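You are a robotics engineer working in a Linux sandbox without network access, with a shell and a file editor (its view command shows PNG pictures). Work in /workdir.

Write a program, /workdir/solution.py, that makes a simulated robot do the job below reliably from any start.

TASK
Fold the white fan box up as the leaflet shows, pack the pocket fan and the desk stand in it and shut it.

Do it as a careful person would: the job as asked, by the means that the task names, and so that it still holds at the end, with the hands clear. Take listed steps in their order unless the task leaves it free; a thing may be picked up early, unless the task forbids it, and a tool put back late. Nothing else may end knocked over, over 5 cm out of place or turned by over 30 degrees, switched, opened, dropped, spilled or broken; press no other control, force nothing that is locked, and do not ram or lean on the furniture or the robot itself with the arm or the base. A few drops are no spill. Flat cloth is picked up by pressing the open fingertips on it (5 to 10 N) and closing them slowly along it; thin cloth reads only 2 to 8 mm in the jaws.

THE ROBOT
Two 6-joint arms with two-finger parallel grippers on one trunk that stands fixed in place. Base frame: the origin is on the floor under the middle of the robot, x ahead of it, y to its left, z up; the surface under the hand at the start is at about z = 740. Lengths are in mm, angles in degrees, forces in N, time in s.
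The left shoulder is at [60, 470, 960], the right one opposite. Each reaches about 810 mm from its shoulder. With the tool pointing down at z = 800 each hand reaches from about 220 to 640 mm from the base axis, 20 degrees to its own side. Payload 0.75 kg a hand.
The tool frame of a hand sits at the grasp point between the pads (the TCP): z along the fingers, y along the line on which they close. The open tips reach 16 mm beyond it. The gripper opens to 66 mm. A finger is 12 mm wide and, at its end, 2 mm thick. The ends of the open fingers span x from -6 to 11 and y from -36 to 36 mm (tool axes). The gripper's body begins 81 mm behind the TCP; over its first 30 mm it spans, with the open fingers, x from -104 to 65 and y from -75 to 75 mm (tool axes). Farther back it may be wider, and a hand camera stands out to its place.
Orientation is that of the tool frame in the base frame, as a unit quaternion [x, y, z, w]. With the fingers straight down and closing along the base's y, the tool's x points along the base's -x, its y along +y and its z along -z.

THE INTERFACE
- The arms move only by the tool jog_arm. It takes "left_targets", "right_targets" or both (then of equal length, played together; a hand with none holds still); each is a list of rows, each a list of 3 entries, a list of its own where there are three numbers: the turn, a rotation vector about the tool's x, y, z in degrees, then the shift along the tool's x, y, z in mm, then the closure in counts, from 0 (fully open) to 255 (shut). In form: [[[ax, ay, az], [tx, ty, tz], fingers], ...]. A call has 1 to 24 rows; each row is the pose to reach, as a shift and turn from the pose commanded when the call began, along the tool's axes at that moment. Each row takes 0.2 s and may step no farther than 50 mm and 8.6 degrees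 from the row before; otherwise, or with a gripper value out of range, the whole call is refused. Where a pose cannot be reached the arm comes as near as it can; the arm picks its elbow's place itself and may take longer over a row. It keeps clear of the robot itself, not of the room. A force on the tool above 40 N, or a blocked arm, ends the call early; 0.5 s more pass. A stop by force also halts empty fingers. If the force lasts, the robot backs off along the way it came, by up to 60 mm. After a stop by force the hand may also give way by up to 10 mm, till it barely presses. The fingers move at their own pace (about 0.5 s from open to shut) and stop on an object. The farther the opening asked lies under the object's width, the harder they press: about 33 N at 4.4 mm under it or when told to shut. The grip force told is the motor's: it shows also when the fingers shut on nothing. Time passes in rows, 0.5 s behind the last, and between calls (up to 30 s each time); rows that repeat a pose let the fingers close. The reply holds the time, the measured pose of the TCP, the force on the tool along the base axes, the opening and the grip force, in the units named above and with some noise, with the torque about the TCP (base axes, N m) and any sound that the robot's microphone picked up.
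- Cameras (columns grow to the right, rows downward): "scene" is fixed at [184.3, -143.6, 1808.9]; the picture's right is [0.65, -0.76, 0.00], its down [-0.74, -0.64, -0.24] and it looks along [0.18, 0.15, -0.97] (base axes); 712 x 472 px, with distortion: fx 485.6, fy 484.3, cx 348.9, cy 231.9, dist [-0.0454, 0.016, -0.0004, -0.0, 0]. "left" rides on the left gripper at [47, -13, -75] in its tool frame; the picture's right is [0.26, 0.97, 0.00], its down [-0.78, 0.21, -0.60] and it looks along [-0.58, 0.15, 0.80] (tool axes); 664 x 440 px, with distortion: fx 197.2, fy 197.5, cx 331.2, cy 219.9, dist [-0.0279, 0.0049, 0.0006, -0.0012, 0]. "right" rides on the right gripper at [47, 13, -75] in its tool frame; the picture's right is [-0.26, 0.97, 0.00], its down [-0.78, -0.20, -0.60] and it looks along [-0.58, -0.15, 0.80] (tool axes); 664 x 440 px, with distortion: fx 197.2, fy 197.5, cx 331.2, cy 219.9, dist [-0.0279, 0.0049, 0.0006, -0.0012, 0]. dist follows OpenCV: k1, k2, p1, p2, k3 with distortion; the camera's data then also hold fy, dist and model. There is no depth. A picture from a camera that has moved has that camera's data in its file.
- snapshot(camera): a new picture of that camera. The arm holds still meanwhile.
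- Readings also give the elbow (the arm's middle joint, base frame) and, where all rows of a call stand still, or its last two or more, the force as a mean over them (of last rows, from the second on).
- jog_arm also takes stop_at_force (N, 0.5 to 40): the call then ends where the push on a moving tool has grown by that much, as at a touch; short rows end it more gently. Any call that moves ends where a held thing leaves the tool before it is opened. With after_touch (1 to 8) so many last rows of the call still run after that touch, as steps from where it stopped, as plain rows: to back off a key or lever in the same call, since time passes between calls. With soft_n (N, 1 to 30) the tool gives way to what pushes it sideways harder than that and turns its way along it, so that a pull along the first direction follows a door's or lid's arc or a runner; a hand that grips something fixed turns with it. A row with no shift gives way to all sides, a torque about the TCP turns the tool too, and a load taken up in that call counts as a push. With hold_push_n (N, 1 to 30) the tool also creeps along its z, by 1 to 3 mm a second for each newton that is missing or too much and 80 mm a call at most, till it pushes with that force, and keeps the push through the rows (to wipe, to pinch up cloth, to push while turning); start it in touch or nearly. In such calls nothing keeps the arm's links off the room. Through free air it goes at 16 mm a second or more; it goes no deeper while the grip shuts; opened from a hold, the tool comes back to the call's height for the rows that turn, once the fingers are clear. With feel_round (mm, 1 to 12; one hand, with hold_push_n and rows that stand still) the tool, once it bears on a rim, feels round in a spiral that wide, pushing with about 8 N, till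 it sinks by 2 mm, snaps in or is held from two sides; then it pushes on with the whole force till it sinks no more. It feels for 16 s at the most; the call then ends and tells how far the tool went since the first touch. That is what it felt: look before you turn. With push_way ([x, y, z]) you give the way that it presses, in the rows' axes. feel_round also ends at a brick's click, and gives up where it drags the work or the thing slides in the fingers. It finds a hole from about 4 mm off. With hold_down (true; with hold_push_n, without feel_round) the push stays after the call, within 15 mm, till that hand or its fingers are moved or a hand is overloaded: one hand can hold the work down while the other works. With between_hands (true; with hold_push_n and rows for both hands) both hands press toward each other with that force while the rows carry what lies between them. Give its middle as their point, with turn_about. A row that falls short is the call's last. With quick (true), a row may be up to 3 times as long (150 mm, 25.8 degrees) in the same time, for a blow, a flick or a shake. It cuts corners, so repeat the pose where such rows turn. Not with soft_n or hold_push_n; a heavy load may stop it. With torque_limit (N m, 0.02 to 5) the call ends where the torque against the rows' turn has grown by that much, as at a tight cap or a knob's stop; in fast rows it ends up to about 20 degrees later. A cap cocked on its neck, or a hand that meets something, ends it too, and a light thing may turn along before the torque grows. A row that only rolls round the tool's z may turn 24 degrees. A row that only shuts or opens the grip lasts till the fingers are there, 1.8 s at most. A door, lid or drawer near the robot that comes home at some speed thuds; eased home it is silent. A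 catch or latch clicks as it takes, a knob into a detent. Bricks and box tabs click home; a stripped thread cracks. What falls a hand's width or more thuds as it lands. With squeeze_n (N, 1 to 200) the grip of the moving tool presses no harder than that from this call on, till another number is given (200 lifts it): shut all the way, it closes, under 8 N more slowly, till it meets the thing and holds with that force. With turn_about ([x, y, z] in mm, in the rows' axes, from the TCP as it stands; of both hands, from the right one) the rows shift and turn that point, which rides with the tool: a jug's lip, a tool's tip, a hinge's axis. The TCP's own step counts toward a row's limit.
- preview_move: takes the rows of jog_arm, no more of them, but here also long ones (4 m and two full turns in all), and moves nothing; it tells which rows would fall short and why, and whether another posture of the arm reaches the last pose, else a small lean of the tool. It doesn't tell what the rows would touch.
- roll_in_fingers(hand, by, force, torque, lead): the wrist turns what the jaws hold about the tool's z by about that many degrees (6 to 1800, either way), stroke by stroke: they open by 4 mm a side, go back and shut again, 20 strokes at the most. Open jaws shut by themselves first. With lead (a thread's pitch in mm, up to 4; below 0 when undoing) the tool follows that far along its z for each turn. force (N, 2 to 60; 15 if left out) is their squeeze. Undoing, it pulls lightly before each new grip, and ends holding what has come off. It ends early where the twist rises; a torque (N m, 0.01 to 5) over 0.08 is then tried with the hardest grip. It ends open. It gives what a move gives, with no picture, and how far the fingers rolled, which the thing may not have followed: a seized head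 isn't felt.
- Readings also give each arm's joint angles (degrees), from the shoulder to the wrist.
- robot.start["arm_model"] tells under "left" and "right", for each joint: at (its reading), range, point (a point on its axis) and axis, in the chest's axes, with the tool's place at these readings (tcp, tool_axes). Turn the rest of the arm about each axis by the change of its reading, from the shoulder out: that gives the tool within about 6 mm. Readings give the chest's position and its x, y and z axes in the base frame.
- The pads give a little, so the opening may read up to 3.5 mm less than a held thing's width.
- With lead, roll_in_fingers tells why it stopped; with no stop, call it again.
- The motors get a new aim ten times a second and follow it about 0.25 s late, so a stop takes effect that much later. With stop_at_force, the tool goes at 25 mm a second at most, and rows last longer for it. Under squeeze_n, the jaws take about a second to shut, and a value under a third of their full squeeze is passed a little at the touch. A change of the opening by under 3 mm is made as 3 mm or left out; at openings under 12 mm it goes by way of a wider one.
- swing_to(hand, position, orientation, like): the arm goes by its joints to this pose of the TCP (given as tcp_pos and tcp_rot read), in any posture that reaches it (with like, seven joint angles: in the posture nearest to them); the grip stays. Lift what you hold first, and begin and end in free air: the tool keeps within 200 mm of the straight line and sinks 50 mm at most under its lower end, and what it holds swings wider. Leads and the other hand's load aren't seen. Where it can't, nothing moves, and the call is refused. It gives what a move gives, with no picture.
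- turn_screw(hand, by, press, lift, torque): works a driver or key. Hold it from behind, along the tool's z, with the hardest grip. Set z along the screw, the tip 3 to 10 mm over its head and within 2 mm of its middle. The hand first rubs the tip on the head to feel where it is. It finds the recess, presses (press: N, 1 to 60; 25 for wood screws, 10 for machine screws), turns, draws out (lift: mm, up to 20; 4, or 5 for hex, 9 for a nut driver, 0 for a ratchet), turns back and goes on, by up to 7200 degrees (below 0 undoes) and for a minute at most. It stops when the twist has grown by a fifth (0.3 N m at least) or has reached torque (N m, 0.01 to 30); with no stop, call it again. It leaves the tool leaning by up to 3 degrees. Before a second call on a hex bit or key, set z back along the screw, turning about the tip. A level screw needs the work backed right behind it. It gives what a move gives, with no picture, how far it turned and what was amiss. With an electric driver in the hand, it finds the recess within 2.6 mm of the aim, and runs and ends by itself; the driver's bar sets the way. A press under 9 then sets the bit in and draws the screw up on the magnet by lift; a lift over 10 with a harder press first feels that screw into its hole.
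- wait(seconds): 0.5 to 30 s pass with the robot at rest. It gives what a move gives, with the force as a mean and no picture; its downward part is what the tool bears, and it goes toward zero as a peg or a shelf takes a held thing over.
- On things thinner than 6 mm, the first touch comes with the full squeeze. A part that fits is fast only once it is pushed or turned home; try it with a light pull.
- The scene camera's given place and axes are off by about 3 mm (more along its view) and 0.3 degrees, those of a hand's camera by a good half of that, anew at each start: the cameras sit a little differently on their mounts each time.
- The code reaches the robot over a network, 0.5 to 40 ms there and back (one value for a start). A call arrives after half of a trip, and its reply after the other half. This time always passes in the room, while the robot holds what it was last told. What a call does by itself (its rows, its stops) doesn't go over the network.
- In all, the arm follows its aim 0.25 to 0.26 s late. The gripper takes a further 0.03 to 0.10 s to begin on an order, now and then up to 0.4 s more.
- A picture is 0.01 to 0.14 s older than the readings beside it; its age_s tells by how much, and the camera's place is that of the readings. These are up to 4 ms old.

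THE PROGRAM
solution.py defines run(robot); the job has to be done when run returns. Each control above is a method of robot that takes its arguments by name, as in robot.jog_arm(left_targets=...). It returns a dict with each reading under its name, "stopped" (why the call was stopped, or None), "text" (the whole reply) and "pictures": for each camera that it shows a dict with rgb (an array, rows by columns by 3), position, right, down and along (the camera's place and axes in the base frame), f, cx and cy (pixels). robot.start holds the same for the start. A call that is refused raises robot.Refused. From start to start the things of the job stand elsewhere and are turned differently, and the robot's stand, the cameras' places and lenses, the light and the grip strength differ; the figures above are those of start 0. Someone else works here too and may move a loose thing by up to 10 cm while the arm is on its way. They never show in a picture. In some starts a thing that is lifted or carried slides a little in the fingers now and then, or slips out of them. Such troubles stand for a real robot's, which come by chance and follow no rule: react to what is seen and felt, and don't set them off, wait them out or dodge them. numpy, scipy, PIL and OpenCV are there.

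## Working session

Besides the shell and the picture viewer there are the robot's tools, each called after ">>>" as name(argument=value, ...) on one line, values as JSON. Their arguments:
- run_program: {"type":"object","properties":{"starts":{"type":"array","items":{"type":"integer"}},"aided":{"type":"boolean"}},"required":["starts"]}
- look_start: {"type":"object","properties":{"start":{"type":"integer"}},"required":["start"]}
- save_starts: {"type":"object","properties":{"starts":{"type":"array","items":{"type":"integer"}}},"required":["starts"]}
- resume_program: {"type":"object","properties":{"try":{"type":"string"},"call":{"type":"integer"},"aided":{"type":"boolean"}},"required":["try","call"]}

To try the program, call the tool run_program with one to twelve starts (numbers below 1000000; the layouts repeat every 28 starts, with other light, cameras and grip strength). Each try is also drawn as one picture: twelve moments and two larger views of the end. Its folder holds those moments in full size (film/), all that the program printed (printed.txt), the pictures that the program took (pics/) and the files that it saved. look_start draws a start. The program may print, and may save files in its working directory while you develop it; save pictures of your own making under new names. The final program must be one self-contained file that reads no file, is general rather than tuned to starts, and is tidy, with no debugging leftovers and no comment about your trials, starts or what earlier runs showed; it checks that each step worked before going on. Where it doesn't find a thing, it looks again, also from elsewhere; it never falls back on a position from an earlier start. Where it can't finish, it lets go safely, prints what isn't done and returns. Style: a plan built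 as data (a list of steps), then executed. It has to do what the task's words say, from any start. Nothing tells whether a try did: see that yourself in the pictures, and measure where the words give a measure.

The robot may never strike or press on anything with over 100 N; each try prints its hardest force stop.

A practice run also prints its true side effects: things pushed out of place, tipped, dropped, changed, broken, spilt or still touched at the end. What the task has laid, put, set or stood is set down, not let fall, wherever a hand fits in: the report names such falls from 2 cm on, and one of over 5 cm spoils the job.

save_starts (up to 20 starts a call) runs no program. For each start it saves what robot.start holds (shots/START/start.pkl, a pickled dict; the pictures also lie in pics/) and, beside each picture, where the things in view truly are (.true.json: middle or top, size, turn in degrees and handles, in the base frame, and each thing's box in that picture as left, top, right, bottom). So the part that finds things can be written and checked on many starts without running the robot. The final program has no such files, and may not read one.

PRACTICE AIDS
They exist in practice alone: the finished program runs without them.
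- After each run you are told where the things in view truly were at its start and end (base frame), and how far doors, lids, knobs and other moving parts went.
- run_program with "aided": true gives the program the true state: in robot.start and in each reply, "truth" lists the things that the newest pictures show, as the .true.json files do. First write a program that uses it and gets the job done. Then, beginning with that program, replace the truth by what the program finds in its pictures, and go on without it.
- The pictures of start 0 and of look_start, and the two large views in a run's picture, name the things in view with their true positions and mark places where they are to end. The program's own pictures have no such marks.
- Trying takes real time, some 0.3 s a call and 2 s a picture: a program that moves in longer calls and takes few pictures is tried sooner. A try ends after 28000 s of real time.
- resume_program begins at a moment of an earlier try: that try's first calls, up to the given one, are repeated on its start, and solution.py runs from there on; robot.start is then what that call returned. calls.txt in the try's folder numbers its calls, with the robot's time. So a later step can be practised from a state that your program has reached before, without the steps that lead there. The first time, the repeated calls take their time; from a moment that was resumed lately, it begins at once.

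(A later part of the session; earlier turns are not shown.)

```bash
cd /workdir; cat dev/ops.py
```

```text
from core import *
OTHER={'left':'right','right':'left'};SIGN={'left':1,'right':-1}
def hand(facing,lean=0,tilt=0): return rz(facing)@rx(tilt)@ry(-lean)@DOWN
def finger(p,R,side=0,w=66):
    return pose(np.array(p,float)-R[:,1]*side*w/2+R[:,0]*6*np.clip(R[2,0]*8,-1,1),R)
def flat(x,y,yaw,z=740): return pose([x,y,z],rz(yaw))
def yaw_of(T): return np.degrees(np.arctan2(T[1,0],T[0,0]))
def sc(a): return np.sin(np.radians(a)),np.cos(np.radians(a))
def locate(b,views):
    obs=[]
    for v in views:
        if v['truth']:b.folds.update(truth_folds(v['truth']))
    for v in views:
        C,n,rms,H=fit_view(v['pic'],inv(b.box)@v['eye'],b.folds)
        if n>40 and rms<.6:
            k=3 if v['cam']=='scene' else 1
            cov=np.linalg.inv(H)*1.5**2+np.diag([.6*k,.6*k,.6*k,.12,.12,.12])**2;obs.append((v,C,np.linalg.cholesky(np.linalg.inv(cov)).T))
    B0=b.box;put=lambda x:B0@flat(*x,0)
    f=least_squares(lambda x:np.concatenate([x/50]+[W@diff(inv(put(x)@C)@v['eye'],np.eye(4)) for v,C,W in obs]),np.zeros(3),loss='soft_l1',f_scale=2)
    b.box=put(f.x);t=[v['truth'] for v in views if v['truth']]
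    b.say('locate',len(obs),len(views),f.x,'res',np.linalg.norm(f.fun[3:].reshape(-1,6),axis=1),'box',b.box[:2,3],round(yaw_of(b.box),1),truth_line(t[-1]) if t else '')
def up(b,h,z=110):
    T=b.arm[h].tip(b.arm[h].want).copy();T[2,3]=max(T[2,3],740+z);return T
def standby(b,h,z=120): return b.box@pose([0,SIGN[h]*170,z],hand(-90*SIGN[h],10))
def look(b):
    b.go(step=40,**{h:[up(b,h),(standby(b,h),66)] for h in HANDS})
    locate(b,[b.snap(c) for c in('scene','left','right')])
def hold(b,h,u=0,v=None,lean=30,force=15,w=66,z=2.8):
    v=-SIGN[h]*-25 if v is None else v
    P=lambda z:b.box@finger([u,v,z],hand(-90*SIGN[h],lean))
    b.go(**{h:[(P(90),w),P(30)]})
    b.go(step=8,**{h:[P(z+6),P(z),(None,None,[0,0,-force/2]),(None,None,[0,0,-force])]});b.state('hold',h[0],0)
def release(b,h,z=110):
    b.go(step=12,**{h:[(None,None,[0,0,0]),up(b,h,25),up(b,h,z)]})
def drag(b,goal,spots,force=10):
    P={h:(lambda z,h=h:b.box@finger([*spots[h],z],hand(-90*SIGN[h],10))) for h in HANDS}
    b.go(**{h:[(P[h](90),20),P[h](30)] for h in HANDS})
    b.go(step=8,**{h:[P[h](9),P[h](2.8),(None,None,[0,0,-force/2]),(None,None,[0,0,-force])] for h in HANDS});b.state('hold','lr',0)
    d=(goal-b.box)[:3,3];goal=pose(d*min(.1,8/np.linalg.norm(d)))@goal
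    B0=b.box;T0={h:b.arm[h].tip(b.arm[h].want) for h in HANDS};n=int(max(np.linalg.norm(diff(goal@inv(B0)@T,T)[:3]) for T in T0.values())/10)+1
    path={}
    for h,T in T0.items():
        L=[blend(B0,goal,k/n)@inv(B0)@T for k in range(n+1)];path[h]=[]
        for A,B in zip(L,L[1:]):
            d=(B-A)[:2,3];path[h].append((B,None,np.r_[.8*force*d/max(np.linalg.norm(d),2),-force]))
    for h in HANDS:
        B,_,f=path[h][-1];path[h].append((B,None,np.r_[1.35*f[:2],-force]))
    b.go(step=50,hold=1,**path);b.state('dragged')
    b.go(**{h:[(None,None,[0,0,-force])] for h in HANDS})
    b.box=blend(B0,goal,.92)
    b.go(step=12,**{h:[(None,None,[0,0,0]),up(b,h,25),up(b,h)] for h in HANDS})
def crease_frame(b,u,v,heading): return b.box@flat(u,v,heading,0)
def pinch_up(b,h,F,way,lean,length,along=0,roll=30,squeeze=14,gap=6):
    """way: +-1, the hand faces along +-y of the crease frame F (x outward along the flat panel)."""
    R=lambda t:ry(t)@hand(90*way,lean);a=b.arm[h];push=lambda x,z:F[:3,:3]@[x,0,z]
    P=lambda t,x,z,w=66:F@finger([x,along,z],R(t),way,w);x=length+gap-66
    b.go(**{h:[(P(2.5,x,70),66),P(2.5,x,25)]});b.go(step=8,**{h:[P(2.5,x,10)]});b.settle(h)
    b.go(step=3,**{h:[P(2.5,x,2.8),(None,None,push(0,-6))]});b.state('down',h[0])
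    b.go(hold=3,kw=dict(squeeze_n=30),**{h:[(None,length+1,push(-3,-6))]});w=a.width;b.state('edge',h[0])
    x=(inv(F)@a.tip())[0,3]-w/2
    b.go(**{h:[(P(2.5,x,2.8,w),None,push(0,-12)),(None,None,push(0,-20))]})
    b.go(hold=3,kw=dict(squeeze_n=squeeze),**{h:[(None,length-8)]});b.state('sq',h[0])
    b.go(turn=4,**{h:[(P(t,x,2.8,w),None,push(-2,-20)) for t in(-8,-roll)]})
    b.take(b.robot.wait(seconds=2));b.state('held',h[0]);ok=b.r[h+'_gripper_force']>3
    b.go(step=6,turn=5,**{h:[P(t,x,2.8,w) for t in(-roll*.75,-roll/2)]+[(None,None,[0,0,0])]})
    b.go(step=4,kw=dict(squeeze_n=200),**{h:[(P(-roll/2,x-8,6),66)]*3+[P(-roll/2,x-8,25),P(0,x-8,70)]});b.state('free',h[0])
    return ok,F
def fold_over(b,h,F,way,lean,length,peak,start=15,along=0,ramp=10,force=2.5,dwell=3,depth=14,limit=10):
    R=ry(ramp)@hand(90*way,lean);P=lambda x,z:F@finger([x,along,z],R,-way);sl,cl=sc(ramp+5)
    def at(a,f=1):
        s,c=sc(a)
        if a<85-ramp:
            x,z=length*c+1.4*s,1.4+length*s-1.4*c;d=min(depth,(z-2)/cl);x,z=x-d*sl,z-d*cl
        else:x,z=(length-depth)*c+1.4*s,1.4+(length-depth)*s-1.4*c
        side=np.interp(a,[35,65],[7,0])
        return (P(x,z),None,F[:3,:3]@[-f*(force*s+side),0,f*force*c*np.interp(a,[30,60],[.3,1])])
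    b.go(**{h:[(P(length+10,70),66),P(length+10,20)]});b.go(step=6,**{h:[P(length+10,2.5)]})
    b.go(step=5,**{h:[P(length,2.5)]+[at(a) for a in np.arange(start,60,6)]});b.state('60',h[0])
    b.go(step=8,**{h:[at(a) for a in np.linspace(60,peak,12)]},hold=1);b.state('peak',h[0])
    n=b.arm[h].push
    for _ in range(int(dwell/2)):
        reach(b,h,n,limit=limit,tries=1);b.take(b.robot.wait(seconds=1.3));b.state('held',h[0])
    x=max(22,length*sc(.575*peak-6)[1]+12);b.go(step=14,**{h:[at(a,0) for a in np.linspace(peak,75,7)]+[P(x,length-depth),P(x,length+30)]});b.state('free',h[0])
def reach(b,h,n,limit=8,tol=1.,tries=4):
    """Pushes harder along n (base axes) till the tip has got to its aim."""
    a=b.arm[h];n=np.array(n,float)/np.linalg.norm(n)
    for _ in range(tries):
        e=n@(a.tip(a.want)-a.tip())[:3,3];f=np.clip(.5*e,-n@a.push,limit-n@a.push)
        if abs(e)<tol or abs(f)<.2:break
        a.push=a.push+f*n
        if e>0:a.way=np.sign(np.round(np.degrees(a.ch.ik(pose(3*n)@a.ch.fk(a.want),a.want)[0]-a.want),1))
        b.play({h:[(a.order(a.want,a.way,a.push),a.grip)]})
def fold_ear(b,h,su,sv,peak,lean=22,z=18,dwell=3,side=86,force=1.5,r=40,t0=-15):
    outer=su*sv;u0=126.5+(z-1.4)/np.tan(np.radians(side))
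    def P(t,z=z,gap=1.4,f=0):
        s,c=sc(t);a,l=r*s-gap*c,r*c+gap*s;w=np.interp(t,[-30,0,45],[66,44,34])
        R=hand(-sv*(90-su*np.interp(t,[70,160],[0,55])),lean)
        return (b.box@pose(np.array([su*(u0-a),sv*(60.7+l),z])-R[:,1]*outer*w/2+R[:,0]*6,R),w,b.box[:3,:3]@[-su*c*f,-sv*s*f,0])
    b.go(**{h:[P(t0,95,gap=16),P(t0,68,gap=16)]});b.go(step=12,**{h:[P(t0,gap=16)]});b.state('ear0',h[0])
    b.go(step=7,**{h:[P(a,f=force*(a>0)) for a in(*range(t0,140,15),peak)]});b.state('ear',h[0])
    reach(b,h,b.arm[h].push)
    if dwell:b.take(b.robot.wait(seconds=dwell))
    b.go(step=12,**{h:[P(a) for a in(135,120,100,80)]+[P(75,gap=12),P(75,90,gap=12)]});b.state('free',h[0])
def on_inner(front,rim,inner,r,out=1.4):
    """(v, z) of a point on the inner wall's under side, r from its crease, and the wall's direction."""
    d=lambda a:np.array(sc(a)[::-1]);a=front+rim+inner
    return np.array([64.1,1.4])+53.1*d(front)+6.7*d(front+rim)+r*d(a)+out*d(a-90),a
def lift_front(b,h,u=40,s=10,lean=5,tilt=-27,top=90):
    R=rx(tilt)@hand(0,lean);P=lambda p,f=(0,0):(b.box@finger([u,*p],R,1),66,b.box[:3,:3]@[0,*f])
    def at(a):
        p,d=on_inner(a,5,72,s);return P(p,np.interp(a,[0,30,90],[11,9,8])*unit(d+75))
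    b.go(step=12,**{h:[P((165,70)),P((165,25)),P((140,s)),P((130,s))]});b.state('l0',h[0])
    trim={h:np.zeros(3)};follow(b,'l',trim,most=5,**{h:[at(a) for a in(0,8,16,26,38,50,62,74,84,top)]})
    b.go(step=10,**{h:[at(a)[:2] +((0,0,0),) for a in(75,60,48)]+[P((125,55)),P((125,115))]});b.state('lifted',h[0])
def roll_front(b,h,u=40,s=36,lean=5):
    R=hand(0,lean);P=lambda p,f=(0,0),w=66:(b.box@finger([u,*p],R,-1,w),w,b.box[:3,:3]@[0,*f])
    def at(front,rim,inner,f):
        p,d=on_inner(front,rim,inner,s);return P(p+2*unit(0)*sc(d)[0],f*unit(d+75))
    b.go(**{h:[P((135,120)),P((135,75))]});b.state('r0',h[0]);trim={h:np.zeros(3)}
    follow(b,'r',trim,most=4,step=6,**{h:[at(*k) for k in((46,2,34,1),(60,3,40,2),(75,5,48,3),(90,7,56,4),(92,9,68,5),(92,10,80,6),(92,15,92,6),(92,25,100,6))]})
    for v,z,w in((33,36,48),(37,32,33),(44,30,24)):
        T=P((v,z),(0,-2),w);b.go(step=5,**{h:[(T[0],None,T[2])]});b.state('m',h[0]);b.go(hold=2,**{h:[(None,w)]});b.state('c',h[0])
def close_front(b,h):
    b.go(hold=7,kw=dict(squeeze_n=28),**{h:[(None,0)]});b.state('shut',h[0])
    if b.arm[h].width<5:return
    b.go(hold=6,kw=dict(squeeze_n=8),**{h:[(None,0,[0,0,0])]});b.state('light',h[0])
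    for f in(12,18,24,30):
        r=b.go(hold=3,**{h:[(None,None,[0,0,-f])]});b.state(f'f{f}',h[0])
        if 'click' in r['text']:break
    b.go(**{h:[(None,None,[0,0,0])]});b.go(hold=3,kw=dict(squeeze_n=200),**{h:[(None,40)]});b.go(**{h:[up(b,h)]});b.state('up',h[0])
def press_rim(b,h,u=-85,lean=20):
    P=lambda z:b.box@pose([u,59,z],hand(90,lean))
    b.go(step=12,**{h:[(None,None,[0,0,0]),up(b,h,25),up(b,h,75)]})
    b.go(**{h:[(P(85),20)]});b.go(step=6,**{h:[P(66),P(58)]});b.state('rim')
    for f in(5,10,15,20,25,30):
        b.go(**{h:[(None,None,[0,0,-f])]});b.state('rim',h[0])
def nudge(b,h,su,lean=32):
    R=hand(-90*SIGN[h],lean);side=su*SIGN[h]
    P=lambda u,z:(b.box@finger([su*u,SIGN[h]*40,z],R,side,60),60)
    b.go(**{h:[P(146,85)]});b.go(step=10,**{h:[P(146,40)]});b.go(step=4,hold=3,**{h:[P(123,40)]});b.state('nudge',h[0])
    b.go(step=8,**{h:[P(143,40),P(143,90)]});b.state('nudged',h[0])
def grab_base(b,h,u):hold(b,h,u,SIGN[h]*17,force=22,w=6)
def rest(b,h):b.go(step=40,**{h:[up(b,h),(standby(b,h),66)]})
def true_box(b):
    t=[t for t in b.r['truth'] if t['name']=='white fan box'][0];b.box=flat(*t['centre'][:2],t['yaw']+180)
def on_lid(back,lid,r,d):
    """(v, z) of the point r along the lid from its crease and d toward its inside; the lid's direction."""
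    e=lambda a:np.array([-sc(a)[1],sc(a)[0]]);a=back+lid
    return np.array([-64.1,1.4])+52.9*e(back)+r*e(a)+d*e(a+90),e(a),e(a+90)
def raise_back(b,h,su=-1,top=65,lean=45):
    def at(a,d=15,w=None,f=0):
        p,e,n=on_lid(a,0,46+(d-15)*min(1,55/max(d,55)),d);R=rx(-a)@ry(-9*su)@hand(90,lean)
        return (b.box@pose([su*(122-.156*d),*p],R),w,b.box[:3,:3]@[0,*(f*n)])
    b.go(**{h:[at(0,100,28),at(0,55,28)]});b.go(step=8,**{h:[at(0,15,28)]});b.state('b0',h[0])
    b.go(hold=5,kw=dict(squeeze_n=25),**{h:[(None,0)]});b.state('b1',h[0])
    b.go(step=8,turn=4,hold=2,**{h:[at(a,f=2.5) for a in np.arange(5,top+1,5)]});b.take(b.robot.wait(seconds=8));b.state('b2',h[0])
    b.go(step=10,**{h:[at(a) for a in np.linspace(top,top*.55,4)]});b.go(hold=3,kw=dict(squeeze_n=200),**{h:[(None,28)]})
    b.go(step=15,**{h:[at(top*.55,55,28),at(top*.55,90,28)]});b.state('b3',h[0])
def hold_rim(b,h,u=0,lean=30,force=18):
    R=hand(-90,lean);P=lambda z:b.box@finger([u,61.5,z],R)
    b.go(**{h:[(P(110),30),P(75)]});b.go(step=5,**{h:[P(55.5),(None,None,[0,0,-force/2]),(None,None,[0,0,-force])]});b.state('rim',h[0])
def shut(b,h,start,u=-45,lean=50):
    R=hand(90,lean);P=lambda p,f=(0,0):(b.box@pose(np.array([u,*p])+R[:,0]*6,R),30,b.box[:3,:3]@[0,*f]);o=OTHER[h]
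    def at(back,lid,f=2.5):
        if back<58:
            p,e,n=on_lid(back,0,119.6,-1.4);return P(p+[17,-27],(2,0))
        p,e,n=on_lid(back,lid,88,-1.4);return P(p,f*n+[1.5-lid/45,0])
    p=on_lid(start,0,119.6,0)[0]
    b.go(**{h:[P(p+[-35,60]),P(p+[-35,-30]),P(p+[0,-30])]});b.state('s0',h[0])
    b.go(step=10,**{h:[at(a,0) for a in(*np.arange(start,58,8),66,74,82,90)]});b.state('s2')
    b.go(step=10,**{h:[at(90,a) for a in(10,20,30,40)]});b.state('s3')
    for a in(55,62,68,74):
        b.go(step=5,**{h:[at(90,a)]});b.state(f's{a}')
        if a==68:b.snap('left')
    b.go(step=8,**{o:[(None,None,[0,0,0]),b.box@pose([25,66,66],hand(-90,30)),b.box@pose([25,150,90],hand(-90,40))]});b.state('off')
    b.go(step=5,**{h:[at(90,90)]});b.state('s90',h[0]);b.snap('left')
    for f in(8,14):b.go(hold=3,**{h:[(None,None,[0,0,-f])]});b.state(f'f{f}',h[0])
    release(b,h,90);b.go(**{h:[P((-150,170))]});b.state('free');b.take(b.robot.wait(seconds=10));b.state('later');b.snap('left')
def wrap(a,half=180):return (a+half)%(2*half)-half
def carry(b,h,x,y,facing,z,width,u,v,turn=0,lean=0):
    P=lambda z:pose([x,y,740+z],hand(facing,lean));Q=lambda z:b.box@pose([u,v,z],hand(turn,lean))
    b.go(**{h:[(P(165),66),P(45)]});b.go(step=10,**{h:[P(z)]});b.state('p0',h[0])
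    b.go(hold=7,kw=dict(squeeze_n=25),**{h:[(None,0)]});b.state('p1',h[0])
    b.go(step=15,**{h:[P(165)]});b.go(**{h:[Q(165),Q(80)]});b.state('p2',h[0])
    b.go(step=8,**{h:[Q(z+3),(None,None,[0,0,-4])]});b.state('p3',h[0])
    b.go(hold=3,kw=dict(squeeze_n=200),**{h:[(None,width+14,[0,0,0])]});b.go(step=15,**{h:[Q(70)]});b.go(**{h:[Q(170),PARK[h]]})
    b.say([(t['name'],t['centre'],t['yaw'],t['tilt']) for t in b.r['truth'] if 'box' not in t['name']])
def unit(a):return np.array(sc(a)[::-1])
def lid_push(b,u,back,lid,r,f,lean=55,w=40):
    R=hand(90,lean)
    if back<58:p=on_lid(back,0,119.6,-1.4)[0]+30*unit(lean-103)+6*R[1:,0];f=np.array([2,0])
    else:p,e,n=on_lid(back,lid,r,-1.4-6*abs(sc(180-back-lid-lean)[0]));f=f*n
    return (b.box@pose([u,*p],R),w,b.box[:3,:3]@[0,*f])
def flap_push(b,u,el,phi,f,s=24,gap=0,lean=45):
    c=on_lid(90,90-el,118.2,0)[0];n=unit(el-phi+90);p=c+s*unit(el-phi)+n*(1.4+gap+6*abs(sc(el-phi+lean)[0]))
    return (b.box@pose([u,*p],hand(-90,lean)),40,b.box[:3,:3]@[0,*(-f*n)])
def shut1(b,start,u=-10):
    T=lid_push(b,u,start,0,0,0)[0];S=lambda v,z:(pose(b.box[:3,:3]@[0,v,z])@T,40)
    b.go(right=[S(-70,110),S(-70,0),S(-12,0)]);b.state('s0','r')
    b.go(step=10,right=[lid_push(b,u,a,0,np.interp(a,[58,90],[84,58]),2) for a in np.linspace(start,90,9)]);b.state('s1','r')
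    b.go(step=8,right=[lid_push(b,u,90,a,r,250/r) for a,r in((8,58),(16,58),(24,58),(34,58),(44,58),(50,58))]);b.state('s2','r')
def follow(b,tag,trim,gain=.3,most=7,step=5,**paths):
    for k in range(len(next(iter(paths.values())))):
        b.go(step=step,**{h:[(p[k][0],p[k][1],p[k][2]+trim[h])] for h,p in paths.items()});b.state(f'{tag}{k}',[h[0] for h in paths])
        for h in paths:
            a=b.arm[h];trim[h]=np.clip(trim[h]+gain*(a.tip(a.want)-a.tip())[:3,3],-most,most)
def shut2(b,phi=55,u=-10,s=28):
    L=lambda v,z,lean=50:b.box@pose([u,v,z],hand(-90,lean));trim={h:np.zeros(3) for h in HANDS}
    b.go(step=12,left=[(None,None,[0,0,0]),L(75,68),L(105,95),L(105,140),flap_push(b,u,40,phi,0,s,gap=18)]);b.state('off');b.snap('left')
    K=[(40,phi),(40,70),(40,82),(40,94),(39,104),(38,112),(36,114),(32,114),(28,113),(24,111),(20,109),(16,107)]
    F=[min(260,6*(p-phi))/s*sc(p-el)[0] for el,p in K]
    follow(b,'t',trim,left=[flap_push(b,u,el,p,0,s)[:2]+(b.box[:3,:3]@[0,-f,0],) for (el,p),f in zip(K,F)],right=[lid_push(b,u,90,90-el,58,0)[:2]+(b.box[:3,:3]@[0,1.5+.7*f,-3.5],) for (el,p),f in zip(K,F)])
    b.snap('left')
    b.go(step=5,left=[(None,None,[0,0,0]),L(75,70),L(110,100)],right=[(None,None,[0,0,-5])]);b.state('let');b.snap('left')
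    b.go(step=4,right=[lid_push(b,u,90,92,58,8,lean=45)]);b.state('down','r')
    b.go(hold=3,right=[(None,None,[0,0,-18])]);b.state('f','r')
    release(b,'right',170);b.state('free','');b.take(b.robot.wait(seconds=10));b.state('later','');b.snap('left');b.say(truth_folds(b.r['truth']))
def lever(rim):
    H=np.array([64.1,54.5])+6.7*unit(90+rim);d=np.array([59.3,52.4])-H
    return np.degrees(np.arctan2(-d[0],d[1])%(2*np.pi)-np.arcsin(1.4/np.linalg.norm(d)))-rim
def push_home(b,h,u=40,s=42,lean=5):
    R=hand(0,lean);o=OTHER[h];B=b.box[:3,:3]
    def at(rim,inner,f):
        p,d=on_inner(90,rim,inner,s);w=min(66,76-p[0]);return (b.box@finger([u,*p],R,-1,w),w,B@[0,*(f*unit(d+75))])
    K=[(13,120,6),(13,132,7),(18,136,12),(30,132,16),(42,128,19),(52,125,21)]
    P=[at(*k) for k in K];trim={h:np.zeros(3),o:np.zeros(3)};T=b.arm[o].tip(b.arm[o].want)
    follow(b,'p',trim,most=4,**{h:P,o:[(T,None,B@[0,-.7*(B.T@p[2])[1],-22]) for p in P]})
    b.go(hold=7,kw=dict(squeeze_n=28),**{h:[(None,0)]});b.state('shut')
    a=b.arm[h];a.want=a.q.copy()
    b.go(hold=6,kw=dict(squeeze_n=8),**{h:[(None,0,[0,0,0])],o:[(None,None,[0,0,-10])]});b.state('light')
    for f in(12,18,24,30):
        r=b.go(hold=3,**{h:[(None,None,[0,0,-f])]});b.state(f'f{f}',h[0])
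        if 'click' in r['text']:break
    b.go(**{h:[(None,None,[0,0,0])]});b.go(hold=3,kw=dict(squeeze_n=200),**{h:[(None,40)]});b.go(**{h:[up(b,h)]});b.state('up',h[0])
```

```bash
cd /workdir; cat dev/vis.py; cat dev/fing.py; cat dev/cal4.py; cat dev/dry.py; cat dev/show.py; cat dev/o; cat dev/lg.py; cat solution.py
```

```text
from lib import *
from scipy.spatial import cKDTree
HALF=1.4
def sym(pts): return pts+[(-u,v) for u,v in pts[::-1]]
def flip(pts,su,sv=1): return [(su*u,sv*v) for u,v in pts]
EAR=[(129.8,60.7),(177.5,60.7),(177.5,101),(167.7,120.7),(129.8,120.7)]
WING=[(122,-123.5),(132,-126.5),(141,-133),(150,-143),(159,-157),(167,-172),(167,-211),(122,-228)]
# name: parent, point on the crease, fold axis, outline
PANELS={'base':(None,None,None,sym([(126.5,-64.1),(126.5,64.1)])),
 'front':('base',(0,64.1),(1,0),sym([(127.5,64.1),(127.5,117.2)])),
 'rim':('front',(0,117.2),(1,0),sym([(123.5,117.2),(123.5,123.9)])),
 'inner':('rim',(0,123.9),(1,0),sym([(123.5,123.9),(120.5,175.5),(87.5,175.5),(85.5,178.5),(54.5,178.5),(52.5,175.5)])),
 'back':('base',(0,-64.1),(-1,0),sym([(126.5,-117),(126.5,-64.1)])),
 'lid':('back',(0,-117),(-1,0),sym([(122,-235.2),(122,-117)])),
 'flap':('lid',(0,-235.2),(-1,0),sym([(105,-279.7),(117,-235.2)]))}
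for su,e in((1,'far'),(-1,'near')):
    PANELS[e+' side']=('base',(su*126.5,0),(0,-su),flip([(126.5,-60.7),(179.7,-60.7),(179.7,60.7),(126.5,60.7)],su))
    PANELS[e+' front ear']=(e+' side',(0,60.7),(1,0),flip(EAR,su))
    PANELS[e+' back ear']=(e+' side',(0,-60.7),(-1,0),flip(EAR,su,-1))
    PANELS[e+' wing']=('lid',(su*122,0),(0,-su),flip(WING,su))
TRUTH={'front wall':'front','wall top':'rim','inner wall':'inner','back wall':'back','lid':'lid','lid flap':'flap'}
for a,b in(('left','far'),('right','near')):
    TRUTH.update({a+' side':b+' side',a+' front ear':b+' front ear',a+' back ear':b+' back ear',a+' lid wing':b+' wing'})
def truth_folds(tr):
    return {TRUTH[t['name'][14:]]:t['now'] for t in tr if t['name'][14:] in TRUTH}
def frames(folds):
    F={}
    for n,(par,pt,ax,_) in PANELS.items():
        if par is None:F[n]=np.eye(4);continue
        R=rexp(np.array([*ax,0.])*np.radians(folds.get(n,0)));p=np.array([*pt,HALF])
        F[n]=F[par]@pose(p-R@p,R)
    return F
def _samples(step=4):
    P,D,K=[],[],[]
    for k,(n,(_,_,_,o)) in enumerate(PANELS.items()):
        o=np.array(o,float)
        for a,b in zip(o,np.roll(o,-1,0)):
            L=np.linalg.norm(b-a);m=max(1,int(L/step))
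            for z in(0,2*HALF):
                for t in(np.arange(m)+.5)/m:P.append([*(a+(b-a)*t),z]);D.append([*((b-a)/L),0]);K.append(k)
    return np.array(P),np.array(D),np.array(K)
SP,SD,SK=_samples()
def place(folds,idx=slice(None),d=0):
    F=np.array(list(frames(folds).values()))[SK[idx]]
    return np.einsum('nij,nj->ni',F[:,:3,:3],SP[idx]+d*SD[idx])+F[:,:3,3]
def silhouette(pic,M,folds,up=2):
    """M: box -> camera. Samples on the outline of the box's picture, with outward normals."""
    H,W=pic['rgb'].shape[:2];mask=np.zeros((H*up,W*up),np.uint8)
    Q=app(M,place(folds));px=project(pic,Q)
    ok=(Q[:,2]>8)&(np.hypot(Q[:,0],Q[:,1])<2.4*Q[:,2])
    for k in range(len(PANELS)):
        for z in(0,2*HALF):
            s=(SK==k)&(SP[:,2]==z)&(Q[:,2]>8)
            if s.sum()>2:cv2.fillPoly(mask,[np.round((np.clip(px[s],-3000,3000)*up+(up-1)/2)*8).astype(np.int32)],1,shift=3)
    mask=cv2.morphologyEx(mask,cv2.MORPH_CLOSE,np.ones((5,5),np.uint8))
    t=project(pic,app(M,place(folds,d=.5)))-px;t/=np.linalg.norm(t,axis=1)[:,None]+1e-9;n=np.c_[t[:,1],-t[:,0]]
    ok&=(px[:,0]>4)&(px[:,0]<W-5)&(px[:,1]>4)&(px[:,1]<H-5)
    i=np.flatnonzero(ok)
    def at(d):
        x=np.round((px[i]+d*n[i])*up+(up-1)/2).astype(int);return mask[x[:,1],x[:,0]]
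    a,b=at(1.1)|at(3),at(-1.1)|at(-3);k=a!=b
    return i[k],(n[i]*np.where(a,-1,1)[:,None])[k],mask[::up,::up]
def edges(pic):
    """Sub-pixel points where white card meets the wooden top, with normals toward the top."""
    im=cv2.GaussianBlur(pic['rgb'].astype(np.float32),(0,0),.8);R,G,B=im[...,0],im[...,1],im[...,2]
    warm=np.log((R+8)/(B+8))
    gx,gy=cv2.Sobel(B,cv2.CV_32F,1,0)/8,cv2.Sobel(B,cv2.CV_32F,0,1)/8;g=np.hypot(gx,gy)
    y,x=np.nonzero(g[4:-4,4:-4]>5);x=x+4;y=y+4;n=-np.c_[gx[y,x],gy[y,x]]/g[y,x][:,None];p=np.c_[x,y].astype(np.float32)
    from scipy.ndimage import map_coordinates as mc
    def at(a,d):q=p+d*n;return mc(a,[q[:,1],q[:,0]],order=1,mode='nearest')
    a,b,c=at(g,-1),g[y,x],at(g,1);k=(b>=a)&(b>c)
    p=(p+n*(.5*(a-c)/np.minimum(a-2*b+c,-1e-6))[:,None])[k];n=n[k]
    wo,wi=at(warm,3.5),at(warm,-3);bo,bi=at(B,3.5),at(B,-3)
    k=(wo-wi>.17)&(bi>1.3*bo)&(at(R,3.5)>.25*at(R,-3))&(bi>45)
    return p[k],n[k]
def twist(x): return pose(x[:3],rexp(np.radians(x[3:6])))
def fit_view(pic,C,folds={},gates=(40,25,15,8,4,2.5,2.5),sig=(30,30,30,10,10,10),E=None):
    """C: camera in box frame; refined."""
    ep,en=E or edges(pic);x=np.zeros(6)
    if len(ep)<20:return C,0,9,None
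    tree=None
    for gate in gates:
        i,n,_=silhouette(pic,inv(C@twist(x)),folds);P=place(folds,i)
        if len(i)<10:return C,0,9,None
        tree=cKDTree(np.c_[ep,en*gate*1.5])
        for it in range(3):
            f=lambda x:project(pic,app(inv(C@twist(x)),P))
            px=f(x);d,j=tree.query(np.c_[px,n*gate*1.5]);k=d<gate*1.3
            r=((px-ep[j])*n).sum(1);J=np.stack([((f(x+1e-2*e)-px)*n).sum(1)*100 for e in np.eye(6)],1)
            w=k/(1+(r/(gate/4))**2);Pi=np.diag(1/np.array(sig)**2.)
            Hs=J.T@(J*w[:,None])+Pi;x-=np.linalg.solve(Hs,J.T@(w*r)+Pi@x)
    return C@twist(x),int(k.sum()),float(np.sqrt((w*r*r).sum()/max(w.sum(),1e-6))),Hs
def draw(pic,M,folds={},E=True,S=2):
    im=cv2.resize(pic['rgb'],None,fx=S,fy=S,interpolation=cv2.INTER_CUBIC)
    if E:
        for p in edges(pic)[0]:im[int(p[1]*S+S/2),int(p[0]*S+S/2)]=(0,0,255)
    i,n,_=silhouette(pic,M,folds)
    for p in project(pic,app(M,place(folds,i))):cv2.circle(im,(int(p[0]*S+S/2),int(p[1]*S+S/2)),1,(255,0,0),-1)
    return im
def grid(ims,out,cols=3):
    h=max(i.shape[0] for i in ims);w=max(i.shape[1] for i in ims);W=np.zeros((h*((len(ims)+cols-1)//cols),w*cols,3),np.uint8)
    for k,i in enumerate(ims):W[h*(k//cols):h*(k//cols)+i.shape[0],w*(k%cols):w*(k%cols)+i.shape[1]]=i
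    cv2.imwrite(out,W[...,::-1])
import sys; sys.path.insert(0,'/workdir/dev')
from vis import *
from scipy.ndimage import map_coordinates as mc
from scipy.optimize import least_squares
def outline(g,w):
    # g: 4 points of one finger (x, y beyond half opening, z)
    P,D=[],[]
    for sg in(1,-1):
        G=(g+[0,w/2,0])*[1,sg,1]
        for k,n in((0,12),(1,5),(2,12)):
            for t in np.linspace(.22 if k==1 else .06,.78 if k==1 else .94,n):P.append(G[k]+(G[k+1]-G[k])*t);D.append((G[k+1]-G[k])*sg)
    return np.array(P),np.array(D)
G0=np.array([[13.3,13.8,-10],[8.35,.55,16.95],[-1.5,.1,15.75],[-10.85,2.65,-10.]])
def measure(pic,grey,mount,g,w,reach):
    P,D=outline(g,w);I=inv(mount);px=project(pic,app(I,P));t=project(pic,app(I,P+.01*D))-px;t/=np.linalg.norm(t,axis=1)[:,None]
    n=np.c_[-t[:,1],t[:,0]];s=np.arange(-reach,reach+.01,.25);q=px[:,None]+s[None,:,None]*n[:,None]
    v=mc(grey,[q[...,1],q[...,0]],order=3);d=np.gradient(v,axis=1);k=d[:,2:-2].argmax(1)+2;i=np.arange(len(k));a,b,c=d[i,k-2],d[i,k],d[i,k+2]
    e=s[k]+.5*.5*(a-c)/np.minimum(a-2*b+c,-1e-6)
    return px+e[:,None]*n,n,b>1.2
def fit(pic,grey,mount,g,w):
    x=np.zeros(3)
    for reach in(9,4,2.5):
        e,n,ok=measure(pic,grey,pose(x)@mount,g,w,reach);P=outline(g,w)[0]
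        f=least_squares(lambda x:np.r_[(((project(pic,app(inv(pose(x)@mount),P))-e)*n).sum(1))[ok]/.3,x/2],x,loss='cauchy');x=f.x
    return x,e,n,ok,f.fun[:-3]*.3
if __name__=='__main__':
    data=[]
    for s in range(40):
        st=pickle.load(open(f'shots/{s}/start.pkl','rb'))
        for h in('left','right'):
            p=st['pictures'][h];data.append((p,cv2.GaussianBlur(p['rgb'].astype(np.float32).mean(2),(0,0),.7),inv(read_pose(st,h))@cam_pose(p),st[h+'_grip_width'],h))
    g=G0.copy()
    for it in range(4):
        F=[fit(p,gr,m,g,66) for p,gr,m,w,h in data];X=np.array([f[0] for f in F]);good=[i for i,f in enumerate(F) if f[3].sum()>45]
        print(len(good),'mean',X[good].mean(0).round(2),'sd',X[good].std(0).round(2),'L',X[[i for i in good if i%2==0]].mean(0).round(2).tolist(),'R',X[[i for i in good if i%2]].mean(0).round(2).tolist(),'res',np.median([np.median(np.abs(F[i][4])) for i in good]))
        mu=X[good].mean(0)
        def res(y):
            P=outline(g+y.reshape(4,3),66)[0]
            return np.concatenate([(((project(data[i][0],app(inv(pose(X[i]-mu)@data[i][2]),P))-F[i][1])*F[i][2]).sum(1))[F[i][3]]/.3 for i in good]+[(g+y.reshape(4,3)-G0).ravel()/np.array([1,1,.001,1,1,1,1,1,1,1,1,.001])])
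        g=g+least_squares(res,np.zeros(12),loss='soft_l1').x.reshape(4,3);print(g.round(2).tolist())
    T=np.array([(pose(X[i])@data[i][2])[:3,3] for i in good if i%2==0]);print('true left mount sd',T.mean(0),T.std(0))
import sys; sys.path.insert(0,'/workdir/dev')
from core import *
D=pickle.load(open('/tmp/cal.pkl','rb'))
def grav(ch,q):
    T,p,a=ch.fk(q,True)
    def torque(x,f,j):t=(a*np.cross(x-p,f)).sum(1)/1000;t[j+1:]=0;return t
    return sum(torque(x,[0,0,-9.81*m],j) for m,x,j in((.8,(p[1]+p[2])/2,1),(.75,.4*p[2]+.6*p[3],2),(.4,(p[3]+p[4])/2,3),(.1,(p[4]+p[5])/2,4),(.8,app(T,[-15,0,-95]),5)))
for run,o in D.items():
    for h in HANDS:
        a=o['arm'][h];d=np.array([diff(a.ch.fk(read_q(l['r'],h)),read_pose(l['r'],h)) for l in o['log'] if h+'_tcp_pos' in l['r']]);d2=np.array([diff(l[h]['cmd']*0+a.ch.fk(l[h]['q']),read_pose(l['r'],h)) for l in o['log'] if h+'_tcp_pos' in l['r']])
        print(run,h,'chain err',d.mean(0),d.std(0),'corr',d2.mean(0),d2.std(0))
for run,o in D.items():
    for name,sg in(('off',np.r_[[2]*6,[1e-4]*6,[1e-4]*6]),('flex',np.r_[[2]*6,[.5]*6,[1e-4]*6]),('z',np.r_[[2]*6,[1e-4]*6,1e-4,1e-4,3,[1e-4]*3]),('base',np.r_[[2]*6,[1e-4]*6,[3]*3,[.5]*3])):
        sig=np.r_[10,10,2,sg,sg]
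        def hand_(x,h,q,R):
            x=x[3:].reshape(2,-1)[int(h=='right')];ch=o['arm'][h].ch;S=pose(ch.pt[1])
            return S@twist(x[12:18])@inv(S)@ch.fk(q+np.radians(x[:6]+x[6:12]*grav(ch,q)))@inv(ch.fk(q))@R
        V=[v for v in o['views'] if v[0]!='scene']
        Bx=lambda x:o['B']@pose([x[0],x[1],0],rz(x[2]))
        def eye(x,v):h=v[0];M=o['arm'][h].mount;return hand_(x,h,v[1],v[4]@inv(M))@pose(o['fix'][h])@M
        Ws=[np.linalg.cholesky(np.linalg.inv(np.linalg.inv(v[3])*.5**2+np.diag([.3,.3,.3,.08,.08,.08])**2)).T for v in V]
        f=least_squares(lambda x:np.concatenate([x/sig]+[W@diff(inv(Bx(x)@v[2])@eye(x,v),np.eye(4)) for v,W in zip(V,Ws)]),np.zeros(39),x_scale=sig,max_nfev=6);x=f.x
        E=np.array([diff(eye(x,v),Bx(x)@v[2]) for v in V]);zs=[]
        for h in HANDS:
            for l in o['log']:
                if l[h]['push'][2]<-5 and l['n'] in(31,32,41,44,54,57):zs.append(min(app(hand_(x,h,l[h]['q'],read_pose(l['r'],h)),[[8.35,0,16.95],[-1.5,0,15.75]])[:,2])-740)
        print(run[4:],name,'chi %.0f'%(f.fun[39:]**2).sum(),np.sqrt((E**2).mean(0)).round(2).tolist(),'box',x[:3],x[3:].reshape(2,-1)[:,6:][:,sg[6:]>.01].round(2).tolist(),'z',np.array(zs))
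from ops import *
import glob,io
class FakeRobot:
    start={}
    def wait(s,**k):return None
class Dry(Bot):
    def __init__(s,run='045',n=264):
        s.__dict__.update(pickle.loads(pickle.load(open(glob.glob(f'/workdir/runs/{run}*/states.pkl')[0],'rb'))[n]));s.robot=FakeRobot();s.tr=[];s.r={}
    def say(s,*a):pass
    def state(s,*a,**k):pass
    def take(s,r):return dict(text='click',stopped=None)
    def keep(s):pass
    def play(s,rows,**k):
        for h,r in rows.items():
            a=s.arm[h];a.cmd,a.grip=r[-1];a.q=a.want.copy();a.width=66*(1-a.grip/255)
            for T,g in r:s.tr.append((h,T))
        return dict(text='click',stopped=None)
    def home(s):
        s.tr=[]
        for h,a in s.arm.items():a.want=a.solve(PARK[h],np.radians([40*SIGN[h],10,80,0,80,40*SIGN[h]]));a.q=a.want.copy();a.push=np.zeros(3)
    def minx(s):return min(app(T,[0,0,16.5])[0] for h,T in s.tr if T[2,3]<800)
import sys,glob; sys.path.insert(0,'/workdir/dev')
from vis import *
def last(): return sorted(glob.glob('/workdir/runs/*_start*'),key=lambda p:__import__('os').path.getmtime(p))[-1]
if __name__=='__main__':
    d=last() if sys.argv[1]=='-' else glob.glob('/workdir/runs/'+sys.argv[1]+'*')[0]
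    L=pickle.load(open(d+'/log.pkl','rb'));ims=[];ns=[int(x) for x in sys.argv[3:]]
    S=[s for s in L['shots'] if s['n'] in ns] if ns[0]>0 else L['shots'][ns[0]:]
    for s in S:
        im=s['pic']['rgb']
        if s['cam']=='scene':
            c=project(s['pic'],app(inv(s['eye'])@s['box'],[0,-20,40]));r=s['pic']['f']*290/np.linalg.norm(s['eye'][:3,3]-s['box'][:3,3])
            im=cv2.resize(cv2.getRectSubPix(im,(int(2*r),int(1.5*r)),tuple(map(float,c))),(500,375),interpolation=cv2.INTER_CUBIC)
        else: im=cv2.resize(im[::-1,::-1],(500,331),interpolation=cv2.INTER_AREA)
        im=im.copy();cv2.putText(im,f"{s['n']} {s['cam']} {s['tag']}",(4,14),0,.5,(255,255,0));ims.append(im)
    grid(ims,'/tmp/m.png',int(sys.argv[2]))
#!/bin/bash
cd /workdir; d=$(ls -dt runs/*_start* | head -1); echo $d; cat $d/out.txt | cut -c1-260 | tail -${N:-80}
ulimit -v 2500000; export OMP_NUM_THREADS=1
[ -n "$1" ] && timeout 100 python3 dev/show.py - "$@"
true
import sys; sys.path.insert(0,'/workdir/dev')
from ops import *
import glob
d=glob.glob(f'/workdir/runs/{sys.argv[1]}*')[0];h=sys.argv[2];a,z=int(sys.argv[3]),int(sys.argv[4])
L=pickle.load(open(d+'/log.pkl','rb'))['log'];S=pickle.load(open(d+'/states.pkl','rb'))
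for l in L:
    if a<=l['n']<=z and h+'_grip_width' in l['r']:
        B=pickle.loads(S[l['n']])['box'];I=inv(B);r=l[h];T=I@r['tip'];w=l['r'][h+'_grip_width']
        print(l['n'],'f-',T[:3,3]-T[:3,1]*w/2,'f+',T[:3,3]+T[:3,1]*w/2,'e',diff(T,I@r['goal']),'w',w,l['r'][h+'_gripper_force'],'ft',I[:3,:3]@l['r'][h+'_ft_force'],truth_line(l['r'].get('truth',[])))
import sys; sys.path.insert(0,'/workdir/dev')
from ops import *
def run(robot):
    b=resume(robot,'036',188)
    try: exp(b)
    finally: b.save()
def exp(b):
    for v,z,lean,u in((95,130,38,0),(110,170,25,0)):
        b.go(**{h:[b.box@pose([u*SIGN[h],SIGN[h]*v,z],hand(-90*SIGN[h],lean))] for h in HANDS})
        for h in HANDS:b.snap(h)
    b.snap('scene')
```

```bash
cd /workdir; for n in 036 042 050 053 061 064 069 070 071 073 078; do d=$(ls -d runs/${n}_* | head -1); echo "== $d"; cat $d/solution.py; done; ls runs | tail -15
```

```text
== runs/036_start21
import sys; sys.path.insert(0,'/workdir/dev')
from ops import *
def run(robot):
    b=resume(robot,'035',97)
    try: exp(b)
    finally: b.save()
SP=dict(left=(0,165),right=(0,-265))
def exp(b):
    drag(b,flat(428,15,-10),SP);look(b)
    grab_base(b,'right',45)
    fold_over(b,'left',crease_frame(b,-126.5,0,180),1,15,53.2,150,along=-35,ramp=6,start=8,dwell=10,limit=9)
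    release(b,'right');look(b)
    drag(b,flat(385,15,-4),SP);look(b)
    for h,sv in(('left',1),('right',-1)):
        for su in(1,-1):
            grab_base(b,OTHER[h],-45*su);fold_ear(b,h,su,sv,152,t0=-30 if su>0 else -15);rest(b,h);release(b,OTHER[h])
        look(b)
== runs/042_start21
import sys; sys.path.insert(0,'/workdir/dev')
from ops import *
def run(robot):
    b=resume(robot,'036',188)
    try: exp(b)
    finally: b.save()
def exp(b):
    grab_base(b,'right',-45);nudge(b,'left',1);rest(b,'left');release(b,'right')
    grab_base(b,'right',45);nudge(b,'left',-1);rest(b,'left');release(b,'right');look(b)
    b.go(left=[b.box@pose([-30,150,110],hand(0))])
    pinch_up(b,'left',crease_frame(b,0,123.9,90),-1,0,51.6,along=30,x0=-2,roll=30)
    b.go(left=[b.box@pose([-30,150,110],hand(0))]);rest(b,'left');look(b)
    hold(b,'right',-40,-12,lean=38,force=22,w=6)
    b.go(left=[b.box@pose([45,190,110],hand(0))])
    roll_front(b,'left');close_front(b,'left')
    b.go(left=[(None,None,[0,0,-10])]);b.state('down','l')
    b.go(left=[(None,None,[0,0,0])])
    b.go(hold=3,left=[(None,40)]);b.state('open','l')
    b.go(left=[up(b,'left')]);b.state('up','l');b.snap('left')
== runs/050_start21
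import sys; sys.path.insert(0,'/workdir/dev')
from ops import *
def run(robot):
    b=resume(robot,'045',264)
    try: exp(b)
    finally: b.save()
def exp(b):
    a=b.arm['right'];a.want=a.q.copy();a.way=np.zeros(6);a.push=np.zeros(3);a.cmd=a.order(a.q,a.way,a.push)
    release(b,'right');b.swing('right',standby(b,'right'));look(b)
    drag(b,flat(412,35,-4),dict(left=(0,10),right=(0,-220)));look(b)
    hold(b,'left',0,0,lean=15,force=22,w=40)
    for F,way,L in(((122,-191,0),1,45),((-122,-191,180),-1,45),((0,-235.2,-90),1,44.5)):
        Fr=crease_frame(b,*F);pinch_up(b,'right',Fr,way,15,L,roll=30);fold_over(b,'right',Fr,way,15,L,172,dwell=4,limit=8)
        b.go(right=[up(b,'right')]);b.snap('scene')
== runs/053_start21
import sys; sys.path.insert(0,'/workdir/dev')
from ops import *
def run(robot):
    b=resume(robot,'051',331)
    try: exp(b)
    finally: b.save()
def panel(b,F,way,L):
    Fr=crease_frame(b,*F);ok,Fr=pinch_up(b,'right',Fr,way,15,L,roll=34);fold_over(b,'right',Fr,way,15,L,174,dwell=4,limit=8)
    b.go(right=[up(b,'right')]);b.snap('scene')
def exp(b):
    panel(b,(-122,-191,180),-1,45)
    panel(b,(0,-235.2,-90),1,44.5)
    release(b,'left');look(b)
== runs/061_start21
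import sys; sys.path.insert(0,'/workdir/dev')
from ops import *
def run(robot):
    b=resume(robot,'060',403)
    try: exp(b)
    finally: b.save()
def exp(b):
    T={t['name']:t for t in b.r['truth']};true_box(b);a=29
    carry(b,'right',*T['desk stand']['centre'][:2],20,5,46,-86,-7);b.snap('scene');true_box(b)
    hold_rim(b,'left');shut(b,'right',a)
== runs/064_start21
import sys; sys.path.insert(0,'/workdir/dev')
from ops import *
def run(robot):
    b=resume(robot,'053',351)
    try: exp(b)
    finally: b.save()
def exp(b):
    Fr=crease_frame(b,0,-235.2,-90);ok,Fr=pinch_up(b,'right',Fr,1,15,44.5,roll=34);fold_over(b,'right',Fr,1,15,44.5,112,dwell=4,limit=12)
    b.go(right=[up(b,'right')]);release(b,'left');look(b);true_box(b)
    drag(b,flat(385,-10,0),dict(left=(0,10),right=(0,-170)));look(b);true_box(b)
    T={t['name']:t for t in b.r['truth']}
    hold(b,'left',50,5,lean=20,force=18,w=20)
    raise_back(b,'right',lean=35);release(b,'left');b.go(right=[PARK['right']]);b.snap('scene');true_box(b);a=truth_folds(b.r['truth'])['back']
    f=T['pocket fan'];c=app(flat(*f['centre'][:2],f['yaw']),[12,0,0]);fa=wrap(f['yaw']+20,90)-20;s=np.cos(np.radians(fa-f['yaw']))
    carry(b,'left',*c[:2],fa,7,30,28+12*s,-7,lean=18);b.go(left=[PARK['left']])
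    carry(b,'right',*T['desk stand']['centre'][:2],20,5,46,-86,-7);b.snap('scene');true_box(b);b.keep();b.state('end')
== runs/069_start21
import sys; sys.path.insert(0,'/workdir/dev')
from ops import *
def run(robot):
    b=resume(robot,'064',422)
    try: exp(b)
    finally: b.save()
def exp(b):
    true_box(b);hold_rim(b,'left',u=-10,lean=50);shut1(b,22);shut2(b)
== runs/070_start21
import sys; sys.path.insert(0,'/workdir/dev')
from ops import *
def run(robot):
    b=resume(robot,'042',227)
    try: exp(b)
    finally: b.save()
def exp(b):
    b.go(left=[b.box@pose([40,150,110],hand(0))])
    fold_over(b,'left',crease_frame(b,0,123.9,90),-1,5,51.6,116,start=12,along=-40,dwell=4,limit=10)
    lift_front(b,'left');roll_front(b,'left')
    b.go(hold=7,kw=dict(squeeze_n=28),left=[(None,0)]);b.state('shut','l')
== runs/071_start21
import sys; sys.path.insert(0,'/workdir/dev')
from ops import *
def run(robot):
    b=resume(robot,'070',248)
    try: exp(b)
    finally: b.save()
def exp(b):
    roll_front(b,'left')
    b.go(hold=7,kw=dict(squeeze_n=28),left=[(None,0)]);b.state('shut','l')
== runs/073_start21
import sys; sys.path.insert(0,'/workdir/dev')
from ops import *
def run(robot):
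    b=resume(robot,'071',257)
    try: exp(b)
    finally: b.save()
def exp(b):
    push_home(b,'left');b.snap('right')
== runs/078_start21
import sys; sys.path.insert(0,'/workdir/dev')
from ops import *
def run(robot):
    b=resume(robot,'073',265)
    try: exp(b)
    finally: b.save()
def exp(b):
    h,o='left','right';u=-60
    v=(inv(b.box)@b.arm[h].tip())[1,3]-3.5-4.5
    P=lambda z,v=v:b.box@finger([u,v,z],hand(90,18,-20))
    b.go(step=12,**{o:[(None,None,[0,0,0]),up(b,o,25),up(b,o,75)]})
    b.go(**{o:[(P(78,-10),0),P(74)]});b.go(step=6,**{o:[P(66),P(57)]});b.state('rim')
    for f in(10,15,20,25,30,34):
        r=b.go(hold=3,**{o:[(None,None,[0,0,-f])],h:[(None,None,[0,0,-min(f,15)])]});b.state(f'f{f}');b.say(truth_folds(b.r['truth']).get('rim'),b.r['right_ft_force'],b.r['left_ft_force'])
        if 'click' in r['text']:break
    b.go(**{k:[(None,None,[0,0,0])] for k in HANDS});b.go(hold=3,kw=dict(squeeze_n=200),**{h:[(None,40)]});b.go(**{k:[up(b,k)] for k in HANDS});b.state('up')
069_start21
070_start21
071_start21
072_start21
073_start21
074_start21
075_start21
076_start21
077_start21
078_start21
079_start16
079_start22
079_start3
079_start5
080_start21
```

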